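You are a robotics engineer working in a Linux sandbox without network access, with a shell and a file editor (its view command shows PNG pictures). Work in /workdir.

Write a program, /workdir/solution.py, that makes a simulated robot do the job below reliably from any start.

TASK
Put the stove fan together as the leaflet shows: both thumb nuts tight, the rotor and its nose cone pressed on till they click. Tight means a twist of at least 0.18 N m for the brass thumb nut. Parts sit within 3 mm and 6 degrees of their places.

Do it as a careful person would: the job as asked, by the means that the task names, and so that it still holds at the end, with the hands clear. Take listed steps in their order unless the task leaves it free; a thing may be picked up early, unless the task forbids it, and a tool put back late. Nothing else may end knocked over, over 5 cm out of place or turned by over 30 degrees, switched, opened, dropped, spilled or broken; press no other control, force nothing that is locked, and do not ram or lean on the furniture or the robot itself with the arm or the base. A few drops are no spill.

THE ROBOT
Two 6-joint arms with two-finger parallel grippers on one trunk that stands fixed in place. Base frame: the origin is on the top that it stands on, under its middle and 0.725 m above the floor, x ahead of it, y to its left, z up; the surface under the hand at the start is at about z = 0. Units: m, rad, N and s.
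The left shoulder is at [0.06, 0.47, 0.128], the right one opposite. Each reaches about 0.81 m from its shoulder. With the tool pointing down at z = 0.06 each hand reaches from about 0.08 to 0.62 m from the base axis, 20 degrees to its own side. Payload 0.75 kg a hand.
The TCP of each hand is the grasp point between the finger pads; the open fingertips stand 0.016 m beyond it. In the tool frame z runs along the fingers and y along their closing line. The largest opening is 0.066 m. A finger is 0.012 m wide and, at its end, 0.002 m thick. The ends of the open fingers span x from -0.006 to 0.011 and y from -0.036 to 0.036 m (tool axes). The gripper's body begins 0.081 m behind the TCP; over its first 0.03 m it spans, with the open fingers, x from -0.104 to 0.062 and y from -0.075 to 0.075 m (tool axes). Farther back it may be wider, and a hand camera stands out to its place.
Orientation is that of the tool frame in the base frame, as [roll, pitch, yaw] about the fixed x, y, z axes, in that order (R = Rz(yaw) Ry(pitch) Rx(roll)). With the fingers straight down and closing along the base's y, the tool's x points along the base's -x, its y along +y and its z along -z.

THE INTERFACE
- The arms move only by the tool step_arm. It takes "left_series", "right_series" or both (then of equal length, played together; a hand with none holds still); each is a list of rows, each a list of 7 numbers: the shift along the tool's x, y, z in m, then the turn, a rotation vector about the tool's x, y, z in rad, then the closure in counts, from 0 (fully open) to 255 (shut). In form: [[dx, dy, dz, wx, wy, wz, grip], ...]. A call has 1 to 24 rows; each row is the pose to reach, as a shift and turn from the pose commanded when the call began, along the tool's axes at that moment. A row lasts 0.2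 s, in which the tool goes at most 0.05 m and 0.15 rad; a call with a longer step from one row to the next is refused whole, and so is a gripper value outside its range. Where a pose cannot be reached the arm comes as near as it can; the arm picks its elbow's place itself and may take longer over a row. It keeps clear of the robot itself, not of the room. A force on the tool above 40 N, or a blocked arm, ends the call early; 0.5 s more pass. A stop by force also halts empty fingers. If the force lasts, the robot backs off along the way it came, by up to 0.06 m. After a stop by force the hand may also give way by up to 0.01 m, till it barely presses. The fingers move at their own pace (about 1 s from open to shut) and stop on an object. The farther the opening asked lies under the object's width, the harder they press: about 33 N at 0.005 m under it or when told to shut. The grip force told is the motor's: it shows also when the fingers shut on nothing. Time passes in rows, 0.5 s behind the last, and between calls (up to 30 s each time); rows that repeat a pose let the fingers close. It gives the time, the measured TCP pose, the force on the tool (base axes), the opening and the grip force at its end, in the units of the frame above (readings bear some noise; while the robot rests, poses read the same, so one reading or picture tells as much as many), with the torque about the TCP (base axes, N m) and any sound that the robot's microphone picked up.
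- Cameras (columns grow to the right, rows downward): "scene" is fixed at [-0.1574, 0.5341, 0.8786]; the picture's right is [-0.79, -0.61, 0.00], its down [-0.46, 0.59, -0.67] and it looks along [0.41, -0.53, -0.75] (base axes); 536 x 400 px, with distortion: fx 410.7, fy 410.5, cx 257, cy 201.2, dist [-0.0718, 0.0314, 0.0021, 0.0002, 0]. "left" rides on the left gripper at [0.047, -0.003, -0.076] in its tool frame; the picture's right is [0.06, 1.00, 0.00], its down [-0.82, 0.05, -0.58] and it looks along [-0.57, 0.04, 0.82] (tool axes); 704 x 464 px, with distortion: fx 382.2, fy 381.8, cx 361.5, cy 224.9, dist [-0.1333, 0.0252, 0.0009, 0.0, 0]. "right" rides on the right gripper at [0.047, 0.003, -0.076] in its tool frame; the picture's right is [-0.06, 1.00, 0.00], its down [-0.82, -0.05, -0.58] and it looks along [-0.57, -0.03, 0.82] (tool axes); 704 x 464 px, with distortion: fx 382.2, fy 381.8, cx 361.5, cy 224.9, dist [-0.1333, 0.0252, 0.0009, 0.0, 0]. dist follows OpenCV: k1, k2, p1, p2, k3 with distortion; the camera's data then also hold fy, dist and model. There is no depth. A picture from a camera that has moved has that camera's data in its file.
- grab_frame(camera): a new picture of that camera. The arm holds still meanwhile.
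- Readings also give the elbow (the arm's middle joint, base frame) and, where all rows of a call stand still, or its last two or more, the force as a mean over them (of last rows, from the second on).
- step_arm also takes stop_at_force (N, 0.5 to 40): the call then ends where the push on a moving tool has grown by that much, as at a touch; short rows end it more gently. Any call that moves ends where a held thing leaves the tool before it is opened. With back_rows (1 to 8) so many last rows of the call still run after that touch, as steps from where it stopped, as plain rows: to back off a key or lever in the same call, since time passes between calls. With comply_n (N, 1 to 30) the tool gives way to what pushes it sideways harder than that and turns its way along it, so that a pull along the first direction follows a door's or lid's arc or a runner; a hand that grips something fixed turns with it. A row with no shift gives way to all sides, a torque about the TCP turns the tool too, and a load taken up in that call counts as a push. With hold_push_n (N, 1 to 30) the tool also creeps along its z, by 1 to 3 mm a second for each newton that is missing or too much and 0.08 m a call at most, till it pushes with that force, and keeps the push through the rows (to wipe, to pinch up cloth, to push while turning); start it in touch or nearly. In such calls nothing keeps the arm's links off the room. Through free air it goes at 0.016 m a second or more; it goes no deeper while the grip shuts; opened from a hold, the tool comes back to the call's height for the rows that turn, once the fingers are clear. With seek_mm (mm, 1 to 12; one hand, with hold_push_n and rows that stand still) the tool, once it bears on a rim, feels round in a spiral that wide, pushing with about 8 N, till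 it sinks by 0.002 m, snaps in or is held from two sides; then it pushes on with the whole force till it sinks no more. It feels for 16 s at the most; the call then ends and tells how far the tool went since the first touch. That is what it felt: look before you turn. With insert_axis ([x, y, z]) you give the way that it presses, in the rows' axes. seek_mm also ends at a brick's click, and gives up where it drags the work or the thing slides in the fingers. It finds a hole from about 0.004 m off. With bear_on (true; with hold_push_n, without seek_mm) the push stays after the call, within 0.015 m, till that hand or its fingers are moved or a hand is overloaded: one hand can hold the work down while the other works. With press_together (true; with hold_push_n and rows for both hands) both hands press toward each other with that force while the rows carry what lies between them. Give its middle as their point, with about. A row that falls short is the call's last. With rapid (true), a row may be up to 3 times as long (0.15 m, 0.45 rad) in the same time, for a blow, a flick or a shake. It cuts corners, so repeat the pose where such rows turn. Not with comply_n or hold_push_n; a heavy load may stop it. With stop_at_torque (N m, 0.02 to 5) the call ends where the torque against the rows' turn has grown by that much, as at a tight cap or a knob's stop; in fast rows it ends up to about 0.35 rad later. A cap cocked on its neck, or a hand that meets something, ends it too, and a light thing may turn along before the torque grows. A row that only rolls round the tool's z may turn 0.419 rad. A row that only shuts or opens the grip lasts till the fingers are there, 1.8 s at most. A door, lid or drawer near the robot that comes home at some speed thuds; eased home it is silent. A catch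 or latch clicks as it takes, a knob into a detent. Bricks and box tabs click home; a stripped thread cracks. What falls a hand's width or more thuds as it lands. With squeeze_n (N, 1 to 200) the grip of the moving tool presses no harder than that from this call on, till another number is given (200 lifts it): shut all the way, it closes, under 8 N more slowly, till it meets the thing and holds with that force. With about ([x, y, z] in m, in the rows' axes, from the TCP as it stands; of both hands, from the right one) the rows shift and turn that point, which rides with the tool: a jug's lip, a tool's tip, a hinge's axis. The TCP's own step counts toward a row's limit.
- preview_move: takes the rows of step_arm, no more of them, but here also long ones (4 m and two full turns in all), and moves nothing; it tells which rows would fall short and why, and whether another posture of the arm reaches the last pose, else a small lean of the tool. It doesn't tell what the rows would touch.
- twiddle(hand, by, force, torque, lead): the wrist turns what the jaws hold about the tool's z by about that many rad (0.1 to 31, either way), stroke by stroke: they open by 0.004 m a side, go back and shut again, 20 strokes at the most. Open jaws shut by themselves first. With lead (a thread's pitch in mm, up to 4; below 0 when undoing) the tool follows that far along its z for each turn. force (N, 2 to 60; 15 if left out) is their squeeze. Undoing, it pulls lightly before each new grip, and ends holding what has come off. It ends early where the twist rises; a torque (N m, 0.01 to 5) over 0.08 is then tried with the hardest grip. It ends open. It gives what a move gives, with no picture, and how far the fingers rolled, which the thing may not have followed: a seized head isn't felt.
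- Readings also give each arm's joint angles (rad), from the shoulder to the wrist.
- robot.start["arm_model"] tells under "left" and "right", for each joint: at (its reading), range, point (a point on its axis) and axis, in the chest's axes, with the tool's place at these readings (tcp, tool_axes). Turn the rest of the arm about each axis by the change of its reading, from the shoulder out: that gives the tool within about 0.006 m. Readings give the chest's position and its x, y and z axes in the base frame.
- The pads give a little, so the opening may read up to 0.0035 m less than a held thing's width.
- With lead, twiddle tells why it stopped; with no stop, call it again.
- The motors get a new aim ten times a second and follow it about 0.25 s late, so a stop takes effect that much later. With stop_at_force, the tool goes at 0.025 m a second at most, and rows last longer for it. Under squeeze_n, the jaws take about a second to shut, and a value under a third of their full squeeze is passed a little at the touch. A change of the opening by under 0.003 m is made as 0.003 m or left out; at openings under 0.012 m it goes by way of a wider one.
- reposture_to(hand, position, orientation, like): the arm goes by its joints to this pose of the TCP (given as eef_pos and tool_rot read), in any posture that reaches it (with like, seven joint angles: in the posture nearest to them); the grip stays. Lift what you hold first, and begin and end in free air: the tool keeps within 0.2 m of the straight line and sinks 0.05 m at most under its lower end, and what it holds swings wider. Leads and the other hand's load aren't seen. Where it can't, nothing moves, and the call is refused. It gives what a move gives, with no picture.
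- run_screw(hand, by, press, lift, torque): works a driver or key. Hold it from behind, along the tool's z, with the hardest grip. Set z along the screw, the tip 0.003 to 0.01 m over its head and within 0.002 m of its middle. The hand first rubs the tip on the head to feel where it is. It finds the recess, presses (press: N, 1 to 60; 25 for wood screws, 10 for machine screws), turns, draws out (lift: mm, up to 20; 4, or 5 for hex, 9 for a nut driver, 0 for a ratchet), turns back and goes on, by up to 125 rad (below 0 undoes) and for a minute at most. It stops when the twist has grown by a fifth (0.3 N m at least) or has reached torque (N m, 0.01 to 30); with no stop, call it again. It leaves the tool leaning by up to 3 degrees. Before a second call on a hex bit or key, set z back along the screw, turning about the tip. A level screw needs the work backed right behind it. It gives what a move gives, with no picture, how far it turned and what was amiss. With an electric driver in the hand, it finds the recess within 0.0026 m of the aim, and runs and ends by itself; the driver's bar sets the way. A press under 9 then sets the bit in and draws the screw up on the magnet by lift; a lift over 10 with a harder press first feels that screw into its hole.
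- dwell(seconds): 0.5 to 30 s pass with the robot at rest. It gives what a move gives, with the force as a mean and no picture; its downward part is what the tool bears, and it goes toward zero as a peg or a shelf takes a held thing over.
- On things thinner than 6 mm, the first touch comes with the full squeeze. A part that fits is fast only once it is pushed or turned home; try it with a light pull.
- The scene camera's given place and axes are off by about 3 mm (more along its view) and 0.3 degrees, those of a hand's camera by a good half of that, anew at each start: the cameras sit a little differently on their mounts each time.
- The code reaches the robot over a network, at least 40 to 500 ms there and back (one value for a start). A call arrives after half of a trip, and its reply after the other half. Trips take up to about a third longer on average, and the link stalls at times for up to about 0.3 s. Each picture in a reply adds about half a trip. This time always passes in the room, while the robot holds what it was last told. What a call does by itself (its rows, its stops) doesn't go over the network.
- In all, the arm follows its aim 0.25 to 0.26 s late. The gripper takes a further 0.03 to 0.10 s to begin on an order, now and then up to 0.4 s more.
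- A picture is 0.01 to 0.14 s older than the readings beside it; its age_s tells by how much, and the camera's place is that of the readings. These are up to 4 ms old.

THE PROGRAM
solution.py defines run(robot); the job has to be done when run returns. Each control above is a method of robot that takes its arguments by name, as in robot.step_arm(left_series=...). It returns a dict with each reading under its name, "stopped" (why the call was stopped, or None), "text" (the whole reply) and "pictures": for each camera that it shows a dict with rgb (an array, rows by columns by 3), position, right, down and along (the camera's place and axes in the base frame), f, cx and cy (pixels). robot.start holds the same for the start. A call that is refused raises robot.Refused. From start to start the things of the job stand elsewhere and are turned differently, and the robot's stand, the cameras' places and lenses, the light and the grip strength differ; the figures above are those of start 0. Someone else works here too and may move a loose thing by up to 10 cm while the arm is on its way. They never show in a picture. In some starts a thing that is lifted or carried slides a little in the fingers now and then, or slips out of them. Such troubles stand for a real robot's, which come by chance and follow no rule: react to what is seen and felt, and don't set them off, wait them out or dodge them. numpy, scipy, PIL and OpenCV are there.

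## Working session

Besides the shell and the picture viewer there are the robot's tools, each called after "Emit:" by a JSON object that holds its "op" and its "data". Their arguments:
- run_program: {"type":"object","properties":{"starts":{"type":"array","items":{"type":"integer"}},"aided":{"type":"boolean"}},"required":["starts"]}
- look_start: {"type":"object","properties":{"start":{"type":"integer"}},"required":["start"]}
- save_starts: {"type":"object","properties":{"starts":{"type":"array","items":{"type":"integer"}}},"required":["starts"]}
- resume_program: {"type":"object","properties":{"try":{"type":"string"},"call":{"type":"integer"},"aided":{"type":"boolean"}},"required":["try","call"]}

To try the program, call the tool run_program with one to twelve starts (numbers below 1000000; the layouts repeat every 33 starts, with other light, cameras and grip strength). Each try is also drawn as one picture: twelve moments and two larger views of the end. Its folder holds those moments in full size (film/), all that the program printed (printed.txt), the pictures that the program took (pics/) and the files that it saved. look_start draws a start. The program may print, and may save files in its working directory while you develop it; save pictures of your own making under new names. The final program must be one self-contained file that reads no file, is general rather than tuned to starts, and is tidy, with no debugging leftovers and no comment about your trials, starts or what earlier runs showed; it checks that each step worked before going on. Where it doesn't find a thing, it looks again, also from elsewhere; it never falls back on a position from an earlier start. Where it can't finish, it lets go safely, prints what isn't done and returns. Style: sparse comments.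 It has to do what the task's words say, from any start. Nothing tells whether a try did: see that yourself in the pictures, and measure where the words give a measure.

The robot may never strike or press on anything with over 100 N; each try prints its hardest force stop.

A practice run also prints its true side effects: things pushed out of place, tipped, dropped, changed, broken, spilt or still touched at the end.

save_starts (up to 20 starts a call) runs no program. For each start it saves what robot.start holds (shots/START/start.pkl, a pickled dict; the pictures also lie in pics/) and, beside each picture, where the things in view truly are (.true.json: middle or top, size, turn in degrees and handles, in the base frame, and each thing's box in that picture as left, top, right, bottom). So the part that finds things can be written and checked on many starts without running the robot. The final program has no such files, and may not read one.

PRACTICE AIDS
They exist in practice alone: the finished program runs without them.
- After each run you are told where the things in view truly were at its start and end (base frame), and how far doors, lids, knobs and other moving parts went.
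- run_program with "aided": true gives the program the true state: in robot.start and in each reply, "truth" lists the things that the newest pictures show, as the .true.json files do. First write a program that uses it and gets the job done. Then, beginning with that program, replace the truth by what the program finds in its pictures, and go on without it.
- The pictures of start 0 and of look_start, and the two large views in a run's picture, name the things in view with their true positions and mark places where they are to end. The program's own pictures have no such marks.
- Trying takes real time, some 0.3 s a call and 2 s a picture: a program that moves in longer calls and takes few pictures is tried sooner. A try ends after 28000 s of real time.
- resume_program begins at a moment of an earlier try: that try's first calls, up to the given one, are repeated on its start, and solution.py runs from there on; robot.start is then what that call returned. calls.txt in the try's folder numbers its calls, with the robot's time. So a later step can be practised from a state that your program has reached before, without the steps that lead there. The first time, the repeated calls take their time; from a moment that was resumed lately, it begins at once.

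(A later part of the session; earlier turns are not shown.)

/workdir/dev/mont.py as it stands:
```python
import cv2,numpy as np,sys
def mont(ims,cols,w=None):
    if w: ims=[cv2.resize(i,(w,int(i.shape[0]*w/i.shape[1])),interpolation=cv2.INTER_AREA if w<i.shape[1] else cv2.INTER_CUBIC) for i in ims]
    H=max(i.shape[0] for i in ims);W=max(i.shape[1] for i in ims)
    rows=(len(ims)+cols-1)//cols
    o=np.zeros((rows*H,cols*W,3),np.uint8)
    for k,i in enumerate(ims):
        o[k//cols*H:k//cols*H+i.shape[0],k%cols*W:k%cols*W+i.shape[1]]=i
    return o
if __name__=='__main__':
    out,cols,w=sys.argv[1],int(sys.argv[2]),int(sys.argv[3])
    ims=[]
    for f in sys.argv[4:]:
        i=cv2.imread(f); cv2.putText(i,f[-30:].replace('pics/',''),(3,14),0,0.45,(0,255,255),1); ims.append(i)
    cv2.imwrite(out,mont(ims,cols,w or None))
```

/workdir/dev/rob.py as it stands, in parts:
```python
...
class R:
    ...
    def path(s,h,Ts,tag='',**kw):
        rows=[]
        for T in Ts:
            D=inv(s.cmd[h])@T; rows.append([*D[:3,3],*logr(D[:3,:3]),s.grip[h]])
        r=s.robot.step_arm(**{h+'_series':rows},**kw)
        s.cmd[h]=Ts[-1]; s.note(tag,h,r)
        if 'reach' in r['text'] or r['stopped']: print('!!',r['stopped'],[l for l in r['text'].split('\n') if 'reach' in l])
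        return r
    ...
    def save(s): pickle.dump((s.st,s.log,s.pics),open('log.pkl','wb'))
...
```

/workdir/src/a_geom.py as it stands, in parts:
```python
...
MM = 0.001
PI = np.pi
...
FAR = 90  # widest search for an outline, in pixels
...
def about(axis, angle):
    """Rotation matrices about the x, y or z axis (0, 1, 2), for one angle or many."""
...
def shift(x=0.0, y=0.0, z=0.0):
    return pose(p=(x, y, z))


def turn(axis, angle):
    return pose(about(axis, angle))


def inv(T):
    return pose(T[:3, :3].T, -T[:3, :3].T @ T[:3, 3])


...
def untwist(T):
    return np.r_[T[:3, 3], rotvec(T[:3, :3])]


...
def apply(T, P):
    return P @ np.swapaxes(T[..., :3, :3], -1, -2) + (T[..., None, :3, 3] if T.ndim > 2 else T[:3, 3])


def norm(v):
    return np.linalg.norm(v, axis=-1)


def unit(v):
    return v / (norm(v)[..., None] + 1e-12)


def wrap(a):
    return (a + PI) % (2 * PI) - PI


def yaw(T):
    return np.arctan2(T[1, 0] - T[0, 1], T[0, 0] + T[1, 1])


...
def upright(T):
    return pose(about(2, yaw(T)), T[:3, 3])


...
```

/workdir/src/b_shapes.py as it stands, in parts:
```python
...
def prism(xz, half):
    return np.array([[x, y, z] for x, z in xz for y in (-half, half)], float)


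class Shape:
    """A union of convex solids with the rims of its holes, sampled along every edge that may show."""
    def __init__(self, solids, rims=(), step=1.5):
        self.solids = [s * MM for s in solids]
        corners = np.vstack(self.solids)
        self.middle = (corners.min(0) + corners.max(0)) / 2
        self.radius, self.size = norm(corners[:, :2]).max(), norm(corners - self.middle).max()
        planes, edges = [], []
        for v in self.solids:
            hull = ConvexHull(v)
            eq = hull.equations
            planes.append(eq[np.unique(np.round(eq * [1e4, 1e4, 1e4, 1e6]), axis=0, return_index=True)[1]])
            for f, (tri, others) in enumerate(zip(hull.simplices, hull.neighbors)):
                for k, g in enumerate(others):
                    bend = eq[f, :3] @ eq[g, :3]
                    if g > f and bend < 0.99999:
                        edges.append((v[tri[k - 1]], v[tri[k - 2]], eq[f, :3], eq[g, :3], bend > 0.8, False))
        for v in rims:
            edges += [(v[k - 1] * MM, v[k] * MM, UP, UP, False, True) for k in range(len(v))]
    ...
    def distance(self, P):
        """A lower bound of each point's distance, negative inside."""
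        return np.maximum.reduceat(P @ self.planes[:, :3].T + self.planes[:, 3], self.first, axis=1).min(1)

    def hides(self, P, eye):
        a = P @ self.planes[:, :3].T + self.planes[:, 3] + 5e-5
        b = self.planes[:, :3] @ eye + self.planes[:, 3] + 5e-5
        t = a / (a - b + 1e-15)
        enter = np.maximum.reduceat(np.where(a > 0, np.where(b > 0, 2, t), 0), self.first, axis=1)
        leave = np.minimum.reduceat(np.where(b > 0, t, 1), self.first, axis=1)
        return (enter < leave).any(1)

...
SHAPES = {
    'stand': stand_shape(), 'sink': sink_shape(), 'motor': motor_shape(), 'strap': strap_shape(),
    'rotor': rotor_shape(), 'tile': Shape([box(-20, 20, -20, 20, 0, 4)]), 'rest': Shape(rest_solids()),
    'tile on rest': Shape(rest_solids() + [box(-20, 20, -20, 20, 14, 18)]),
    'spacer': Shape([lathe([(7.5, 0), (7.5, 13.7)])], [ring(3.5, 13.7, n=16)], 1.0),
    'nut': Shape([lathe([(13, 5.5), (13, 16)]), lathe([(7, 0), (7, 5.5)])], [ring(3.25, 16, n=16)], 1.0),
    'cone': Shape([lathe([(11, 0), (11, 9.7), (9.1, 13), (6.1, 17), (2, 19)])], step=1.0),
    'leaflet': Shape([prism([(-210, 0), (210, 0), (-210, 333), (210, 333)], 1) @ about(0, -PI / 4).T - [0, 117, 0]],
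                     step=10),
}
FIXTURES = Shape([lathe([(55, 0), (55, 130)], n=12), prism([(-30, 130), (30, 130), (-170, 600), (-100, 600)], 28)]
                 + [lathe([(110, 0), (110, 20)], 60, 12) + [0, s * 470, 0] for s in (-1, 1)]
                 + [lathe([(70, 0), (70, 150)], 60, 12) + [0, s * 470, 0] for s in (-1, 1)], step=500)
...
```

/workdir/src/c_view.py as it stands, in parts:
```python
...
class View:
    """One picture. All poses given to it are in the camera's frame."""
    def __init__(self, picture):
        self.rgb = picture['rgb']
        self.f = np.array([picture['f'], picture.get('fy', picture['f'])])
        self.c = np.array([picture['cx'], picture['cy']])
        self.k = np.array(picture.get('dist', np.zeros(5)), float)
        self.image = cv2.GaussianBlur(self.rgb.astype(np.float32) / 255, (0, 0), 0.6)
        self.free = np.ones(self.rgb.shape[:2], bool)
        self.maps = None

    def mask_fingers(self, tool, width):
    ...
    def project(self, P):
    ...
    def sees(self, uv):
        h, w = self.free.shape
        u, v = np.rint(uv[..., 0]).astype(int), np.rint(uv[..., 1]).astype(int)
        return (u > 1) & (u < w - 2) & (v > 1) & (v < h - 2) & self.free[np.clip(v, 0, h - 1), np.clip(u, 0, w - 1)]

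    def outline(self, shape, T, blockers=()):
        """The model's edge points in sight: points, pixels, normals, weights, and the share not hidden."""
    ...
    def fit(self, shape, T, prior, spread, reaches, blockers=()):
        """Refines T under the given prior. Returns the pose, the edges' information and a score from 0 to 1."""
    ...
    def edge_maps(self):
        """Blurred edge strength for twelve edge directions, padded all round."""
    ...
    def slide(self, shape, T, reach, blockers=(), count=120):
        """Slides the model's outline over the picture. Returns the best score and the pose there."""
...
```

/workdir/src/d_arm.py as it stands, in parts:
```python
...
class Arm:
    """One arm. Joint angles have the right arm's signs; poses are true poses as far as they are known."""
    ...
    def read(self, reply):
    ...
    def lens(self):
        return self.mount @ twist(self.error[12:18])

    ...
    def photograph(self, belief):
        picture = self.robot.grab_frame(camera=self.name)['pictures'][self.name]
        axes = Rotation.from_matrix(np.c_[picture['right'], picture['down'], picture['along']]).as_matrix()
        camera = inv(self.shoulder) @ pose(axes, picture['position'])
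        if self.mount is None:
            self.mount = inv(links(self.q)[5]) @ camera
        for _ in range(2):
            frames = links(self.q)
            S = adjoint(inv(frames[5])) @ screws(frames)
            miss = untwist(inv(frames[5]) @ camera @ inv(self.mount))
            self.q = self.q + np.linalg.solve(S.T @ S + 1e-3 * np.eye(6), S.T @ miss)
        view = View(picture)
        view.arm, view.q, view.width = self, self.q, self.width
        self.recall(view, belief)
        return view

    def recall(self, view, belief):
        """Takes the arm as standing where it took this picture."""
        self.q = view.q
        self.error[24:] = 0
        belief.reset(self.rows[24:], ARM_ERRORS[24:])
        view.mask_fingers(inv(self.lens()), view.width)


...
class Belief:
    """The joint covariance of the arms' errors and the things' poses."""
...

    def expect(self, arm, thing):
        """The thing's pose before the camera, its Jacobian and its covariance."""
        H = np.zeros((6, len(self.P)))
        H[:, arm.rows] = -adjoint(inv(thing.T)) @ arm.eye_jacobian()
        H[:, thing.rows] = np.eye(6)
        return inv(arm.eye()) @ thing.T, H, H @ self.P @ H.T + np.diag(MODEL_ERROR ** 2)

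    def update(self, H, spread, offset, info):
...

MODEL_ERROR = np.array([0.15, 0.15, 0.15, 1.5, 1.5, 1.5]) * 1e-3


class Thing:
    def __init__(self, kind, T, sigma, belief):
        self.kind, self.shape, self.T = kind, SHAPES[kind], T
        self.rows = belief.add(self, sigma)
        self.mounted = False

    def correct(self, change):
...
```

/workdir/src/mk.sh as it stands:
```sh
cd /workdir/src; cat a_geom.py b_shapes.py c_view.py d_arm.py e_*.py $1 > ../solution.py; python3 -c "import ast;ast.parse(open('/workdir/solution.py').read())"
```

View /workdir/view/m1.png

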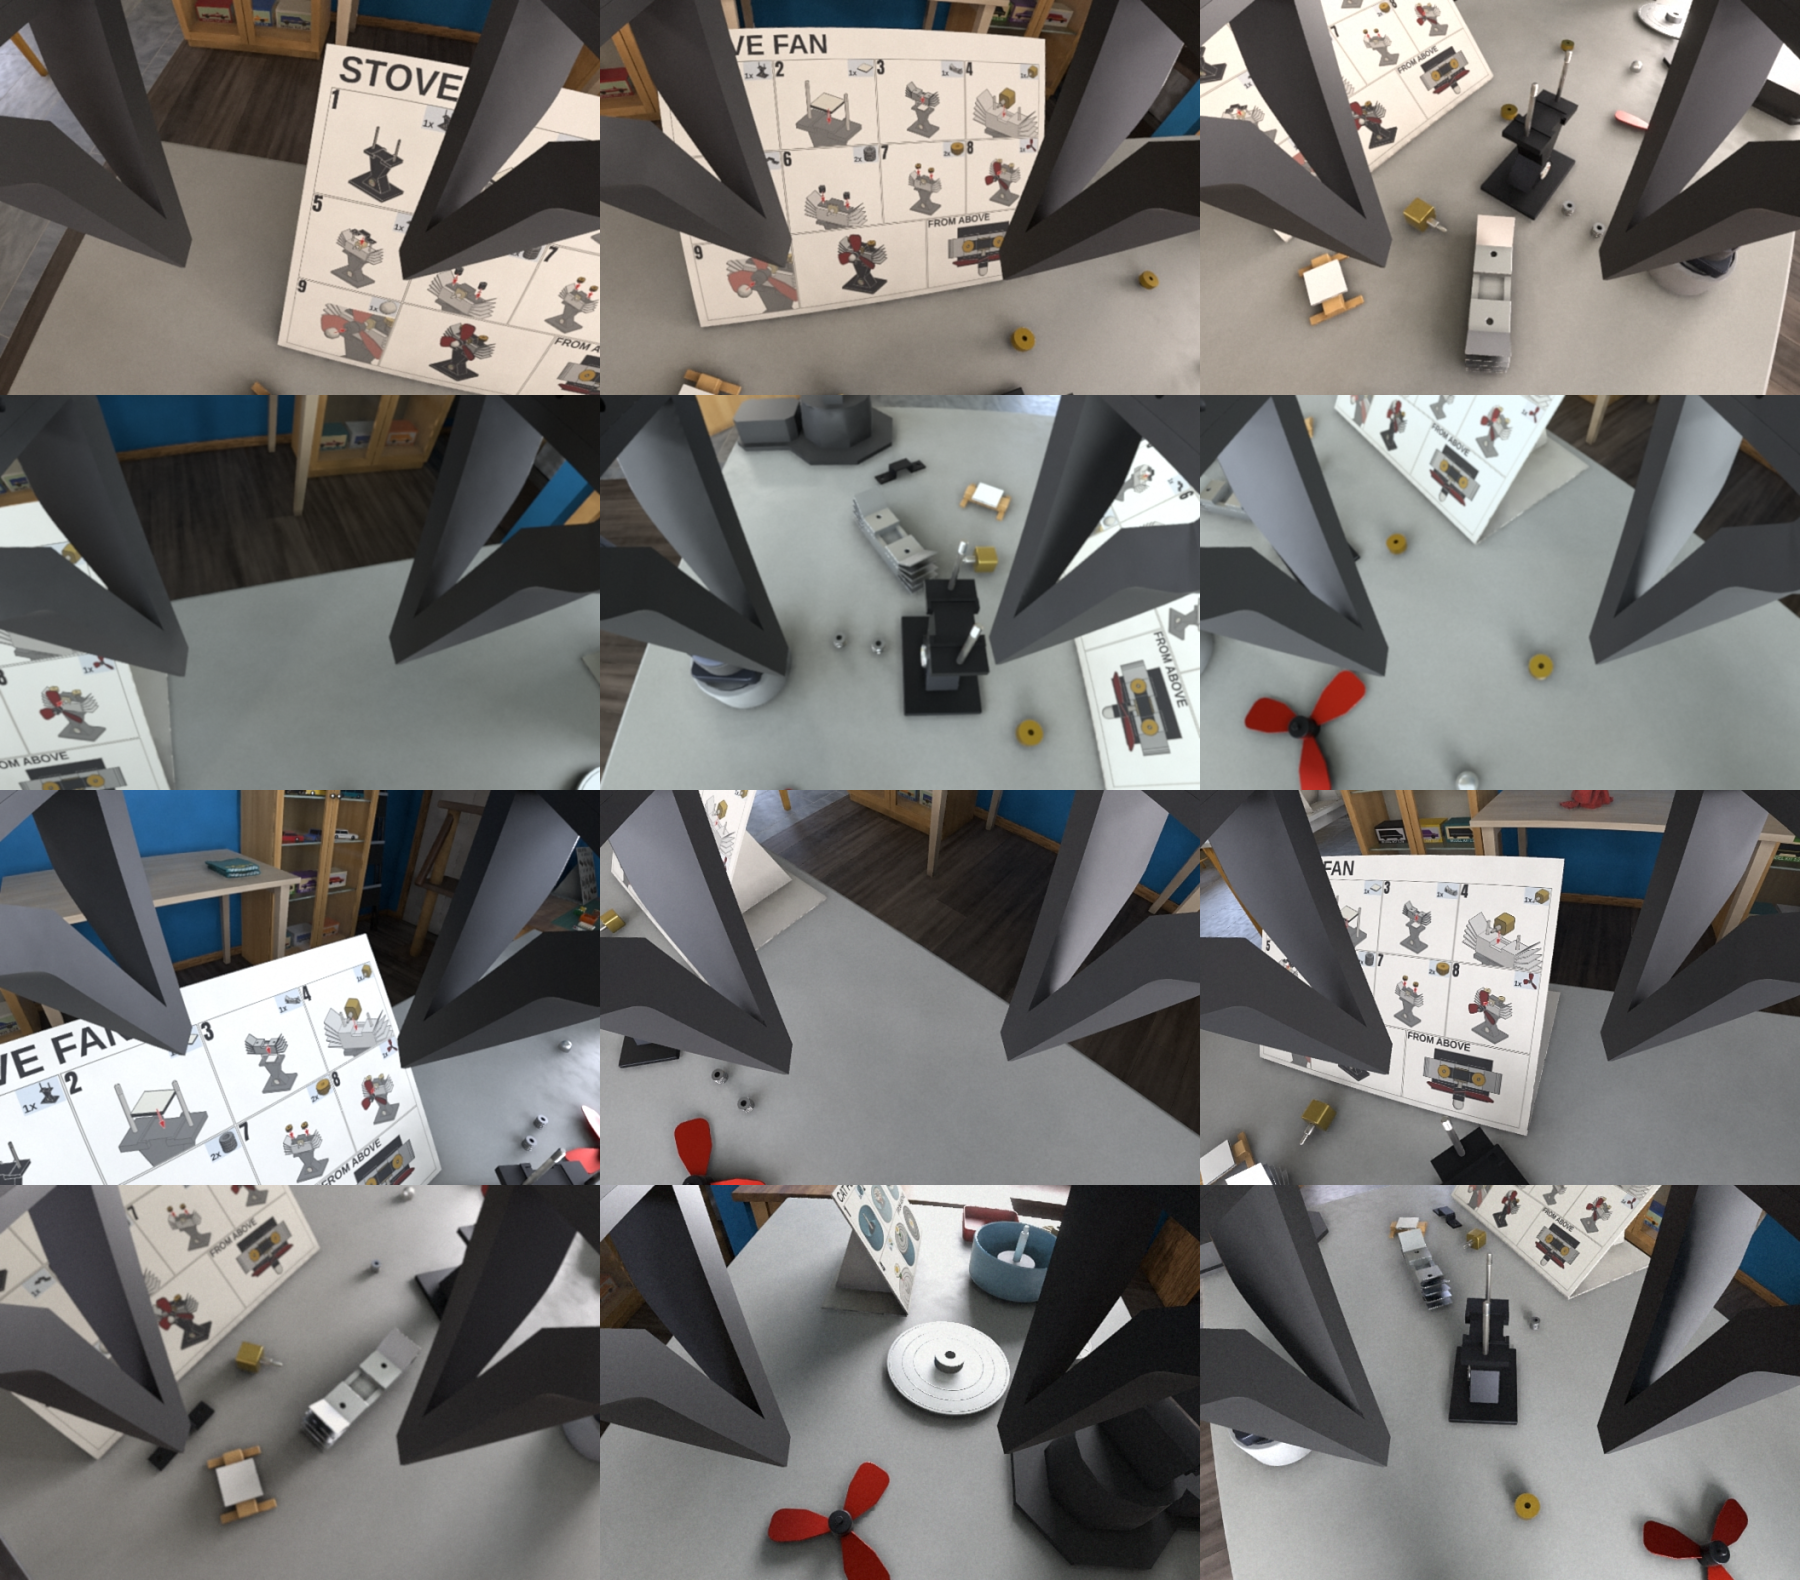

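```bash
cd /workdir/src
python3 - <<'E'
s=open('b_shapes.py').read()
a=s.index("    'leaflet': Shape("); b=s.index('}\nFIXTURES')
s=s[:a]+"    'leaflet': Shape([prism([(-117, 0), (118, 236), (118, 0)], 210) @ about(2, PI / 2).T], step=8),\n"+s[b:]
open('b_shapes.py','w').write(s)
s=open('c_view.py').read()
s+='''    def cue(self, colour):
        """How much each pixel looks like a part of this colour, with the table's grey taken as neutral."""
        if colour == 'grey':
            return self.edge_maps()[:, FAR:-FAR, FAR:-FAR].max(0) * (1 - np.maximum(self.cue('red'), self.cue('yellow')))
        log = np.log(self.image + 0.04)
        light = log.mean(2)
        table = np.median(log[self.free & (light >= np.percentile(light[self.free], 55))], axis=0)
        r, g, b = np.moveaxis(log - table, 2, 0)
        level = {'dark': (-0.6 - (r + g + b) / 3) / 0.4, 'red': (r - g - 0.45) / 0.3,
                 'yellow': np.minimum((r - b - 0.25) / 0.3, (0.5 - r + g) / 0.15)}[colour]
        return np.clip(level, 0, 1).astype(np.float32) * self.free

    def blobs(self, colour, size):
        """Pixels and strengths of the patches of this colour that are about this many pixels in radius."""
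        cue = cv2.resize(self.cue(colour), None, fx=0.25, fy=0.25, interpolation=cv2.INTER_AREA)
        sigma = max(size / 8, 1)
        response = cv2.GaussianBlur(cue, (0, 0), sigma) - 0.8 * cv2.GaussianBlur(cue, (0, 0), 2.2 * sigma)
        v, u = np.nonzero((response >= cv2.dilate(response, np.ones((2 * int(sigma) + 3,) * 2))) & (response > 0.02))
        return np.c_[u, v] * 4 + 1.5, response[v, u]

'''
open('c_view.py','w').write(s)
s=open('d_arm.py').read()
s=s.replace("H @ self.P @ H.T + np.diag(MODEL_ERROR ** 2)","H @ self.P @ H.T + np.diag(thing.roughness ** 2)")
s=s.replace("\nMODEL_ERROR = np.array([0.15, 0.15, 0.15, 1.5, 1.5, 1.5]) * 1e-3\n\n","")
s=s.replace("        self.mounted = False\n","        self.roughness = np.repeat([0.15, 1.5], 3) * (0.02 if kind == 'leaflet' else 0.001)\n        self.mounted = False\n")
s=s.replace('''    def expect(self''','''    def save(self):
        return self.P.copy(), [(member, dict(vars(member))) for member in self.members]

    def restore(self, saved):
        self.P, self.members = saved[0].copy(), [member for member, _ in saved[1]]
        for member, state in saved[1]:
            vars(member).update(state)

    def expect(self''')
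s=s.replace("        self.error[24:] = 0\n","        self.error = np.r_[self.error[:24], np.zeros(6)]\n")
s=s.replace("        view.mask_fingers(inv(self.lens()), view.width)\n","")
s=s.replace("        self.recall(view, belief)\n","        view.mask_fingers(inv(self.lens()), self.width)\n        self.recall(view, belief)\n")
s=s.replace("view.arm, view.q, view.width = self, self.q, self.width","view.arm, view.q = self, self.q")
open('d_arm.py','w').write(s)
E
cat > e_job.py <<'E'

# ---------------------------------------------------------------- finding things

# kind: how many, colour, radius of its patch of colour, turns that look alike (0: all)
WANTED = {'stand': (1, 'dark', 0.05, 2), 'rotor': (1, 'red', 0.07, 3), 'tile on rest': (1, 'yellow', 0.04, 2),
          'leaflet': (1, None, 0, 1), 'sink': (1, 'grey', 0.05, 2), 'motor': (1, 'yellow', 0.018, 1),
          'strap': (1, 'dark', 0.03, 2), 'nut': (2, 'yellow', 0.013, 0), 'spacer': (2, 'grey', 0.009, 0),
          'cone': (1, 'grey', 0.012, 0)}
ON_TABLE = np.array([0.03, 0.03, 1e-4, 1e-3, 1e-3, 0.15])


class Scene:
    """The arms and the things on the table, as learnt from pictures."""

    def __init__(self, robot):
        self.belief = Belief()
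        self.left, self.right = self.arms = [Arm(robot, name, self.belief) for name in ('left', 'right')]

    @property
    def things(self):
        return [t for t in self.belief.members if isinstance(t, Thing) and t.present]

    def all(self, kind):
        return [t for t in self.things if t.kind == kind]

    def blockers(self, arm, shape, T, skip=None):
        """Whatever may stand between the arm's camera and a shape at T before it."""
        back = inv(arm.eye())
        others = [(t.shape, back @ t.T) for t in self.things if t is not skip] + [(FIXTURES, back)]
        if arm.held and arm.held is not skip:
            others.append((arm.held.shape, inv(arm.lens()) @ arm.hold))
        sight = apply(T, shape.middle) * np.linspace(0, 1, 30)[:, None]
        return [(s, P) for s, P in others if s.distance(apply(inv(P), sight)).min() < shape.size]

    def sight(self, view, thing, least=0.33):
        """Fits the thing in a picture and learns from a good fit. Returns the score and how much of it was in sight."""
        T, H, spread = self.belief.expect(view.arm, thing)
        shape, middle = thing.shape, apply(T, thing.shape.middle)
        if middle[2] < 0.03 or norm(middle) > 0.6 + shape.size:
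            return 0.0, 0.0
        blockers = self.blockers(view.arm, shape, T, thing)
        share = view.outline(shape, T, blockers)[4]
        if share < 0.25:
            return 0.0, 0.0
        scale = view.f[0] / middle[2]
        across = np.eye(3) - np.outer(unit(middle), unit(middle))
        blur = scale * np.sqrt(np.linalg.eigvalsh(across @ T[:3, :3] @ spread[:3, :3] @ T[:3, :3].T @ across)[-1])
        swing = scale * shape.size * np.sqrt(np.trace(spread[3:, 3:]))
        start = view.slide(shape, T, 3 * blur + 2, blockers)[1] if blur > 1.2 else T
        wide = min(max(swing, 0.1 * blur, 3), 9)
        found, info, score = view.fit(shape, start, T, spread, np.geomspace(wide, 2, 3 + int(wide > 3) * 3), blockers)
        offset = untwist(inv(T) @ found)
        if offset @ np.linalg.solve(spread, offset) > 40:
            score /= 2
        elif score > least:
            self.belief.update(H, spread, offset, info)
        return score, share

    def review(self, views, thing):
        """Sights the thing in stored pictures. Returns its mean score, in which few sightings count for little."""
        results = []
        for view in views:
            view.arm.recall(view, self.belief)
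            results.append(self.sight(view, thing) + (min(1, 0.4 / norm(view.arm.eye()[:3, 3] - thing.T[:3, 3])) ** 2,))
        score, share, near = np.array(results).T
        return (score * share * near).sum() / ((share * near).sum() + 0.25)

    def guesses(self, kind, views):
        """Places on the table where pictures suggest such a thing: strength, picture, poses to try."""
        _, colour, radius, alike = WANTED[kind]
        shape, found = SHAPES[kind], []
        for view in views:
            view.arm.recall(view, self.belief)
            eye = view.arm.eye()
            if kind == 'leaflet':
                poses = [shift(x, y) @ turn(2, a - PI / 2) for x in np.arange(0.48, 0.63, 0.035)
                         for y in np.arange(-0.36, 0.37, 0.04) for a in (-0.07, 0, 0.07)]
                found.append((view.sees(view.project(apply(inv(eye), np.array([[0.5, y, 0.05] for y in np.arange(-5, 6) * 0.07]))))
                              .mean(), view, poses))
                continue
            uv, strength = view.blobs(colour, radius * view.f[0] / (eye[2, 3] + 0.03))
            rays = view.rays(uv) @ eye[:3, :3].T
            spots = eye[:3, 3] + rays * (min(shape.middle[2], 0.05) - eye[2, 3]) / np.minimum(rays[:, 2:], -0.05)
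            ok = (abs(spots[:, 0] - 0.33) < 0.34) & (abs(spots[:, 1] + 0.03) < 0.55) & (norm(spots - eye[:3, 3]) < 0.6)
            for other, T in [(t.shape, t.T) for t in self.things] + [(FIXTURES, np.eye(4))]:
                if ok.any():
                    local = apply(inv(T), spots[ok])
                    ok[ok] = ~other.hides(local, apply(inv(T), eye[:3, 3])) & (other.distance(local) > 0.006)
            turns = np.arange(0, 2 * PI / alike - 0.01, PI / 18) if alike else [0.0]
            found += [(s, view, [shift(*p[:2]) @ turn(2, a) for a in turns]) for s, p in zip(strength[ok], spots[ok])]
        return sorted(found, key=lambda guess: -guess[0])

    def discover(self, kind, views, least=0.4):
        """Adds the likeliest thing of this kind that the pictures show, and returns it."""
        shape, alike = SHAPES[kind], WANTED[kind][3]
        candidates = []
        for _, view, poses in self.guesses(kind, views)[:6 if kind == 'leaflet' else 14 if alike else 60]:
            view.arm.recall(view, self.belief)
            eye = view.arm.eye()
            back = inv(eye)
            reach = 20 if kind == 'leaflet' else 4 + 0.8 * WANTED[kind][2] * view.f[0] / norm(poses[0][:3, 3] - eye[:3, 3])
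            slid = sorted((view.slide(shape, back @ T, reach) for T in poses), key=lambda s: -s[0])
            for score, T in slid[:3 if kind == 'motor' else 1]:
                ray = apply(eye @ T, shape.middle) - eye[:3, 3]
                T = upright(eye @ T)
                T[:3, 3] += eye[:3, 3] + ray * (shape.middle[2] - eye[2, 3]) / ray[2] - apply(T, shape.middle)
                candidates.append((score * view.outline(shape, back @ T)[4] ** 0.5, view, T))
        before, best, tried = self.belief.save(), (least, None, None), []
        for _, view, T in sorted(candidates, key=lambda c: -c[0]):
            if len(tried) == 5 or any(norm(T[:2, 3] - U[:2, 3]) < 0.008 and abs(wrap(alike * (yaw(T) - yaw(U)))) < 0.3
                                      for U in tried):
                continue
            tried.append(T)
            thing = Thing(kind, T, ON_TABLE * [1, 1, 1, 1, 1, 1 if alike else 0.01], self.belief)
            order = sorted(views, key=lambda v: (v.arm is not view.arm, abs(views.index(v) - views.index(view))))
            score = self.review(order, thing)
            DBG('cand', kind, thing.T, score)
            if score > best[0]:
                best = score, thing, self.belief.save()
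            self.belief.restore(before)
        if best[1]:
            self.belief.restore(best[2])
        return best[1]

E
sed -i 's/        self.mounted = False/        self.present, self.mounted = True, False/' d_arm.py
cat > /workdir/dev/load.py <<'E'
import pickle,time,sys,glob,os
sys.path.insert(0,'/workdir/dev')
from mont import mont
def DBG(*a): pass
for f in sorted(glob.glob('/workdir/src/[a-h]_*.py')): exec(compile(open(f).read(),f,'exec'))
np.set_printoptions(precision=1,suppress=True,linewidth=200)
def draw(view,items,size=None,pad=25,gamma=0.7,zoom=1):
    pts=[view.outline(sh,T,[o for o in items if o[1] is not T])[1] for sh,T in items]
    a=np.vstack(pts); h,w=view.rgb.shape[:2]
    if len(a)==0 or not size: a=np.array([[0,0],[w,h]])
    x0,y0=np.maximum(a.min(0)-pad,0).astype(int); x1,y1=np.minimum(a.max(0)+pad,[w,h]).astype(int)
    if size: zoom=size/max(x1-x0,y1-y0)
    im=cv2.resize(((view.rgb[y0:y1,x0:x1,::-1]/255.)**gamma*255).astype(np.uint8),None,fx=zoom,fy=zoom,interpolation=cv2.INTER_CUBIC)
    for p,col in zip(pts,[(0,255,0),(0,0,255),(255,128,0),(255,0,255),(0,255,255)]*5):
        for u in p: cv2.circle(im,tuple(np.rint(((u-[x0,y0]+.5)*zoom-.5)*16).astype(int)),10,col,-1,cv2.LINE_AA,4)
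    return np.ascontiguousarray(im[::-1,::-1])
NAMES={'stand':'stand','rotor':'rotor','tile on rest':'tile rest','rest':'tile rest','tile':'electric tile','leaflet':'leaflet','sink':'sink','motor':'fan motor','strap':'strap','nut':'nut','spacer':'spacer','cone':'cone'}
def miss(truth,kind,T):
    ts=[t for t in truth if NAMES[kind] in t['name']]
    if not ts: return 999
    c=apply(T,SHAPES[kind].middle)
    return min(norm(c[:2]-t['centre'][:2]) for t in ts)*1000
def survey(run):
    st,vs=pickle.load(open(run+'/survey.pkl','rb'))
    class Rb: start=st
    sc=Scene(Rb); views=[]
    for d in vs:
        v=View(d['pic']); v.arm=getattr(sc,d['arm']); v.q=d['q']; v.arm.mount=d['mount']; v.mask_fingers(inv(d['mount']),d['width']); views.append(v)
    return st,sc,views
E
cat > /workdir/dev/t2.py <<'E'
exec(open('/workdir/dev/load.py').read())
def DBG(tag,kind,T,score): print('%.2f(%.0f)'%(score,miss(st['truth'],kind,T)),end=' ')
for run in sys.argv[1:]:
    st,sc,views=survey(run); print(run)
    for kind,(n,*_) in WANTED.items():
        for i in range(n):
            t0=time.time(); print('  ',kind,end=': '); t=sc.discover(kind,views)
            print('->',None if t is None else round(miss(st['truth'],kind,t.T),1),'%.1fs'%(time.time()-t0))
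    for a in sc.arms: print(a.error[:24]*1e3)
E
cd /workdir/dev; export OMP_NUM_THREADS=1 OPENBLAS_NUM_THREADS=1; python3 t2.py ../runs/013_start16 ../runs/013_start27
```

```text
../runs/013_start16
   stand: 0.70(2) 0.68(4) 0.70(3) 0.69(2) 0.24(573) -> 3.2 7.1s
   rotor: 0.79(27) 0.79(27) 0.30(33) 0.26(410) 0.31(33) -> 27.5 2.3s
   tile on rest: 0.77(2) 0.40(2) 0.21(235) 0.23(122) 0.24(203) -> 2.2 2.0s
   leaflet: 0.54(3) 0.60(3) 0.60(2) 0.44(41) 0.36(161) -> 2.6 2.8s
   sink: 0.35(5) 0.26(272) 0.21(136) 0.21(167) 0.39(4) -> None 2.4s
   motor: 0.74(2) 0.40(19) 0.37(18) 0.55(28) 0.23(486) -> 2.0 1.6s
   strap: 0.73(2) 0.29(187) 0.28(162) 0.28(176) 0.17(1139) -> 1.7 1.1s
   nut: 0.82(4) 0.86(3) 0.24(508) -> 3.4 0.5s
   nut: 0.82(5) 0.24(510) -> 4.8 0.4s
   spacer: 0.43(307) 0.15(16) 0.26(582) 0.00(306) 0.41(199) -> 306.6 1.1s
   spacer: 0.43(306) 0.15(15) 0.39(197) 0.26(582) 0.00(305) -> 305.6 1.1s
   cone: 0.33(392) 0.33(2) 0.46(513) 0.29(689) 0.45(514) -> 513.4 1.1s
[ 18.9  10.5   1.9 -64.8  22.2 -41.4   6.4  -0.6  -0.6  -4.7 -13.4   0.1   1.   -0.6  -0.3  -0.1   1.7   0.9   0.    0.1   0.2   0.   -0.2  -0. ]
[  3.8  17.8  -0.8 -20.4 -32.9  55.   -6.5  -6.1   5.8   4.4  -9.6   0.   -1.1  -0.1  -1.5  -1.5  -1.4  -0.5   0.   -0.1   1.9   0.    4.7   0. ]
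../runs/013_start27
   stand: 0.71(6) 0.71(4) 0.71(1) 0.71(5) 0.71(3) -> 2.8 5.3s
   rotor: 0.82(1) -> 1.0 1.8s
   tile on rest: 0.77(5) 0.37(197) 0.77(4) 0.76(5) 0.20(107) -> 4.6 2.6s
   leaflet: 0.69(2) 0.69(2) 0.66(5) 0.69(6) 0.74(3) -> 3.2 3.1s
   sink: 0.68(3) 0.28(78) 0.31(56) 0.26(232) 0.28(779) -> 3.1 2.4s
   motor: 0.45(24) 0.61(6) 0.54(28) 0.28(605) 0.39(17) -> 5.6 1.4s
   strap: 0.73(7) 0.00(124) 0.37(900) 0.35(899) 0.25(497) -> 6.8 1.0s
   nut: 0.83(4) 0.72(3) -> 3.7 0.5s
   nut: 0.72(3) -> 3.4 0.4s
   spacer: 0.00(174) 0.36(326) 0.42(387) 0.00(381) 0.29(258) -> 386.6 1.1s
   spacer: 0.00(174) 0.37(326) 0.38(386) 0.00(381) 0.29(258) -> None 1.1s
   cone: 0.32(360) 0.44(212) 0.38(226) 0.55(445) 0.51(220) -> 445.2 1.2s
[ -3.3 -13.8  15.8  26.5  -1.8 -22.3  -1.1   3.4   1.7  -1.5   4.   -0.    0.2  -0.3  -0.6  -0.2   1.7   1.    0.    0.7   0.8  -1.    2.2  -0. ]
[ 13.7   9.8  -3.1 -28.9  29.6 -28.2   5.    3.3   2.7  -3.3  -3.5   0.1   0.8   0.5  -0.4   0.5   0.5  -0.1   0.   -0.4   0.7  -1.5  -2.8  -0. ]
```

```bash
cd /workdir/src
python3 - <<'E'
s=open('b_shapes.py').read()
s=s.replace('''        self.solids = [s * MM for s in solids]
        corners = np.vstack(self.solids)
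''','''        solids = [s * MM for s in solids]
        corners = np.vstack(solids)
''').replace('''        planes, edges = [], []
        for v in self.solids:
            hull = ConvexHull(v)
''','''        planes, edges, self.skins = [], [], []
        for v in solids:
            hull = ConvexHull(v)
            self.skins.append(v if len(v) > 24 else np.unique(np.linspace(v[:, None], v[None], 7).reshape(-1, 3), axis=0))
''')
open('b_shapes.py','w').write(s)
s=open('c_view.py').read()
s=s[:s.index('    def blobs')]+'''    def uncovered(self, others):
        """The pixels that neither the fingers nor these shapes cover."""
        covered = np.zeros(self.free.shape, np.uint8)
        for shape, T in others:
            for skin in shape.skins:
                P = apply(T, skin)
                if (P[:, 2] > 0.02).any():
                    cv2.fillConvexPoly(covered, cv2.convexHull(np.rint(self.project(P[P[:, 2] > 0.02])).astype(np.int32)), 1)
        return self.free & (cv2.dilate(covered, np.ones((9, 9))) == 0)

'''
s=s.replace('''        if colour == 'grey':
            return self.edge_maps()[:, FAR:-FAR, FAR:-FAR].max(0) * (1 - np.maximum(self.cue('red'), self.cue('yellow')))
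        log = np.log(self.image + 0.04)
        light = log.mean(2)
        table = np.median(log[self.free & (light >= np.percentile(light[self.free], 55))], axis=0)
        r, g, b = np.moveaxis(log - table, 2, 0)
        level = {'dark': (-0.6 - (r + g + b) / 3) / 0.4, 'red': (r - g - 0.45) / 0.3,
                 'yellow': np.minimum((r - b - 0.25) / 0.3, (0.5 - r + g) / 0.15)}[colour]
        return np.clip(level, 0, 1).astype(np.float32) * self.free
''','''        if not self.cues:
            log = np.log(self.image + 0.04)
            light = log.mean(2)
            table = np.median(log[self.free & (light >= np.percentile(light[self.free], 55))], axis=0)
            r, g, b = np.moveaxis(log - table, 2, 0)
            fine = abs(cv2.GaussianBlur(light, (0, 0), 1) - cv2.GaussianBlur(light, (0, 0), 3))
            levels = {'dark': (-0.6 - (r + g + b) / 3) / 0.4, 'red': (r - g - 0.45) / 0.3, 'grey': (fine - 0.012) / 0.04,
                      'yellow': np.minimum((r - b - 0.25) / 0.3, (0.5 - r + g) / 0.15)}
            self.cues = {name: np.uint8(255 * np.clip(level, 0, 1)) for name, level in levels.items()}
        return self.cues[colour]
''').replace("        self.maps = None\n","        self.maps = self.cues = None\n")
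open('c_view.py','w').write(s)
s=open('e_job.py').read()
a=s.index('    def guesses'); b=s.index("        before, best, tried =")
s=s[:a]+'''    def patches(self, kind, views):
        """Places on the table, likeliest first, where the pictures agree on a patch of this kind's colour."""
        _, colour, radius, _ = WANTED[kind]
        x, y = np.meshgrid(np.arange(-0.03, 0.66, CELL), np.arange(-0.6, 0.54, CELL), indexing='ij')
        grid = np.stack([x, y, np.full(x.shape, min(SHAPES[kind].middle[2], 0.04))], -1)
        total, weights = np.zeros((2,) + x.shape)
        for view in views:
            view.arm.recall(view, self.belief)
            back = inv(view.arm.eye())
            P = apply(back, grid)
            uv = view.project(P).astype(np.float32)
            bare = view.uncovered([(t.shape, back @ t.T) for t in self.things] + [(FIXTURES, back)])
            cue, bare = (cv2.remap(a, uv[..., 0], uv[..., 1], cv2.INTER_NEAREST) for a in (view.cue(colour), np.uint8(bare)))
            weight = bare * (P[..., 2] > 0.05) * np.clip((0.65 - norm(P)) / 0.25, 0, 1)
            total, weights = total + weight * cue / 255, weights + weight
        inner, outer = (cv2.GaussianBlur(total / (weights + 0.3), (0, 0), k * radius / CELL) for k in (0.5, 1.3))
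        response = inner - outer
        peaks = (response >= cv2.dilate(response, np.ones((int(2 * radius / CELL) | 1,) * 2))) & (response > 0.015)
        peaks &= (abs(x - 0.315) < 0.315) & (abs(y + 0.03) < 0.54)
        return grid[peaks][np.argsort(-response[peaks])] * [1, 1, 0]

    def best_views(self, kind, T, views):
        """The pictures that show such a thing at T, best first."""
        rated = []
        for view in views:
            view.arm.recall(view, self.belief)
            seen = inv(view.arm.eye()) @ T
            share = view.outline(SHAPES[kind], seen, self.blockers(view.arm, SHAPES[kind], seen))[4]
            rated.append((share ** 2 / norm(seen[:3, 3]), view))
        return [view for worth, view in sorted(rated, key=lambda r: -r[0]) if worth > 0.1]

    def discover(self, kind, views, least=0.4):
        """Adds the likeliest thing of this kind that the pictures show, and returns it."""
        shape, (_, _, radius, alike) = SHAPES[kind], WANTED[kind]
        if kind == 'leaflet':
            spots, turns = [(x, y, 0) for x in (0.51, 0.55, 0.59) for y in np.arange(-0.36, 0.37, 0.04)], np.radians([-93, -87])
        else:
            spots, turns = self.patches(kind, views)[:4], np.arange(0, 2 * PI / alike - 0.01, PI / 18) if alike else [0.0]
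        candidates = []
        for spot in spots:
            for view in self.best_views(kind, shift(*spot) @ turn(2, turns[0]), views)[:2]:
                view.arm.recall(view, self.belief)
                eye = view.arm.eye()
                back = inv(eye)
                reach = 3 + 0.8 * radius * view.f[0] / norm(spot - eye[:3, 3])
                slid = sorted((view.slide(shape, back @ shift(*spot) @ turn(2, a), reach) for a in turns), key=lambda s: -s[0])
                for score, T in slid[:3 if kind == 'motor' else 1]:
                    ray = apply(eye @ T, shape.middle) - eye[:3, 3]
                    T = upright(eye @ T)
                    T[:3, 3] += eye[:3, 3] + ray * (shape.middle[2] - eye[2, 3]) / ray[2] - apply(T, shape.middle)
                    candidates.append((score * view.outline(shape, back @ T)[4] ** 0.5, view, T))
'''+s[b:]
s=s.replace("'leaflet': (1, None, 0, 1)","'leaflet': (1, None, 0.025, 1)").replace("ON_TABLE =","CELL = 0.003\nON_TABLE =")
s=s.replace("""            order = sorted(views, key=lambda v: (v.arm is not view.arm, abs(views.index(v) - views.index(view))))
""","""            order = sorted(views, key=lambda v: (v.arm is not view.arm, abs(views.index(v) - views.index(view))))
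""")
open('e_job.py','w').write(s)
E
cd /workdir/dev; export OMP_NUM_THREADS=1 OPENBLAS_NUM_THREADS=1; python3 t2.py ../runs/013_start16 ../runs/013_start20 > /tmp/o1 & python3 t2.py ../runs/013_start27 ../runs/013_start6; wait; cat /tmp/o1
```

```text
../runs/013_start27
   stand: 0.71(6) 0.25(391) 0.00(399) 0.27(445) 0.24(297) -> 6.0 7.5s
   rotor: 0.82(2) -> 2.4 0.8s
   tile on rest: 0.78(5) 0.22(834) 0.22(756) 0.29(112) 0.34(205) -> 4.5 1.0s
   leaflet: 0.64(2) 0.36(200) 0.69(4) 0.31(182) 0.38(39) -> 3.6 3.2s
   sink: 0.58(5) 0.29(77) 0.45(7) 0.25(705) 0.27(198) -> 4.6 1.9s
   motor: 0.63(5) 0.25(607) 0.55(25) 0.26(606) 0.24(487) -> 4.6 1.1s
   strap: 0.72(5) 0.26(815) 0.33(898) 0.31(885) 0.72(5) -> 4.8 1.0s
   nut: 0.83(5) 0.72(5) -> 5.2 0.5s
   nut: 0.72(5) -> 5.5 0.4s
   spacer: 0.41(203) 0.71(6) 0.72(5) 0.38(16) 0.44(582) -> 4.7 0.8s
   spacer: 0.35(205) 0.71(6) 0.38(16) 0.43(582) 0.43(582) -> 6.1 0.7s
   cone: 0.65(4) 0.30(460) 0.31(466) 0.32(470) -> 4.3 0.6s
[ -9.4 -19.4  14.9  26.    0.1 -22.4  -0.8   1.1   1.5   0.8   5.5  -0.    0.1  -1.1  -0.2  -1.1   2.1   1.4   0.    1.    0.9  -1.2  -1.2  -0. ]
[  8.1   5.8  -1.2 -28.8  28.3 -28.7  -0.3   1.7   3.9  -3.9  -1.    0.    0.6   0.3   0.1   1.1   0.5  -0.1   0.   -0.1   0.8  -0.3  -2.   -0. ]
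../runs/013_start6
   stand: 0.75(6) 0.75(7) 0.36(194) 0.28(489) 0.29(459) -> 6.3 6.4s
   rotor: 0.84(28) -> 28.2 0.8s
   tile on rest: 0.78(8) 0.37(417) 0.22(626) 0.25(568) 0.26(768) -> 8.4 2.4s
   leaflet: 0.66(9) 0.65(10) 0.63(10) 0.70(10) 0.66(12) -> 9.8 3.3s
   sink: 0.76(8) 0.23(145) 0.21(459) 0.19(439) 0.24(196) -> 7.7 2.1s
   motor: 0.76(7) 0.56(27) 0.54(23) 0.25(226) 0.30(526) -> 6.8 1.1s
   strap: 0.82(6) 0.45(303) 0.38(356) 0.28(370) 0.33(751) -> 6.4 1.1s
   nut: 0.85(7) 0.89(8) -> 8.0 0.5s
   nut: 0.85(7) -> 6.9 0.4s
   spacer: 0.82(7) 0.76(6) 0.34(15) 0.05(252) 0.23(368) -> 6.9 0.7s
   spacer: 0.82(7) 0.81(6) 0.23(368) 0.00(428) -> 7.2 0.7s
   cone: 0.55(87) 0.38(429) 0.34(403) 0.20(567) 0.46(405) -> 87.2 0.8s
[  4.2   4.6 -11.1   3.9 -37.1 -10.9  -4.3   1.5  -0.5  -2.1  -1.    0.    1.   -1.7  -2.5  -0.7   0.5   0.    0.   -0.3   0.4  -0.6   6.8   0. ]
[ -7.9  10.6   5.7  32.  -36.4  -6.8   1.8  -2.3   7.2   2.2  -5.4  -0.   -1.4  -2.7  -2.1   0.8   1.7   1.4   0.   -0.1   1.3  -0.6  -0.7  -0. ]
../runs/013_start16
   stand: 0.69(2) 0.70(3) 0.28(248) 0.26(229) 0.20(287) -> 3.2 7.6s
   rotor: 0.79(25) -> 24.7 0.4s
   tile on rest: 0.77(3) 0.29(336) 0.25(259) 0.29(254) 0.24(280) -> 3.4 1.7s
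   leaflet: 0.62(4) 0.64(3) 0.55(3) 0.25(411) 0.29(262) -> 3.5 3.1s
   sink: 0.70(3) 0.12(719) 0.22(737) 0.23(554) 0.24(230) -> 2.8 1.8s
   motor: 0.74(5) 0.47(16) 0.55(28) 0.24(481) 0.22(456) -> 4.8 1.3s
   strap: 0.73(4) 0.27(148) 0.34(164) 0.23(863) 0.26(888) -> 4.1 1.0s
   nut: 0.86(4) 0.83(5) -> 3.8 0.5s
   nut: 0.82(5) -> 4.6 0.4s
   spacer: 0.65(3) 0.64(3) 0.00(506) 0.33(659) 0.38(659) -> 2.6 0.7s
   spacer: 0.65(2) 0.36(659) 0.00(509) 0.36(659) 0.00(524) -> 2.4 0.6s
   cone: 0.62(2) 0.31(398) 0.28(281) 0.30(279) 0.31(283) -> 2.3 0.7s
[ 26.2   8.7   4.1 -64.4  19.6 -41.4   4.4   5.9  -0.5  -5.6 -13.3   0.1   0.9  -0.6  -0.3   0.2   1.8   0.9   0.    0.3   0.5  -0.3   1.   -0. ]
[ 10.6  18.9  -2.1 -19.9 -31.3  53.6  -1.6   0.5   5.6   2.1 -11.6   0.   -1.6  -0.2  -1.4  -1.4  -0.5   0.3   0.   -0.4   1.5  -0.6   4.8   0. ]
../runs/013_start20
   stand: 0.75(4) 0.23(279) 0.29(284) 0.21(487) 0.18(237) -> 3.6 7.4s
   rotor: 0.81(27) -> 27.2 0.5s
   tile on rest: 0.79(7) 0.34(234) 0.30(225) 0.22(627) 0.17(691) -> 7.3 1.5s
   leaflet: 0.50(6) 0.60(9) 0.37(114) 0.35(102) 0.55(11) -> 8.9 3.4s
   sink: 0.58(9) 0.52(8) 0.23(199) 0.21(267) 0.27(282) -> 8.6 2.0s
   motor: 0.72(7) 0.47(27) 0.23(590) 0.18(588) 0.18(262) -> 7.1 1.1s
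   strap: 0.80(9) 0.29(692) 0.58(279) 0.32(654) 0.46(279) -> 9.0 1.0s
   nut: 0.77(9) 0.87(8) -> 7.8 0.5s
   nut: 0.77(9) -> 8.6 0.4s
   spacer: 0.82(9) 0.82(9) 0.48(244) 0.45(615) 0.34(616) -> 9.0 1.0s
   spacer: 0.83(9) 0.48(241) 0.00(695) 0.24(232) 0.30(617) -> 8.8 0.7s
   cone: 0.54(8) 0.29(234) 0.44(905) 0.00(170) 0.39(146) -> 8.3 0.7s
[ 11.1  -5.3   5.3 -36.9  -1.3 -42.    9.2  -1.8   1.    2.3  -2.9   0.    0.9  -0.7  -1.    2.9  -0.5  -0.9   0.    0.5   0.9   0.5   0.1   0. ]
[  9.8   3.6  -1.9 -38.3 -35.8  15.7  -1.4  -3.    2.5   1.    2.5   0.    1.4   1.    0.9   0.6   4.    2.6   0.    0.4   0.3  -0.   -0.3   0. ]
```

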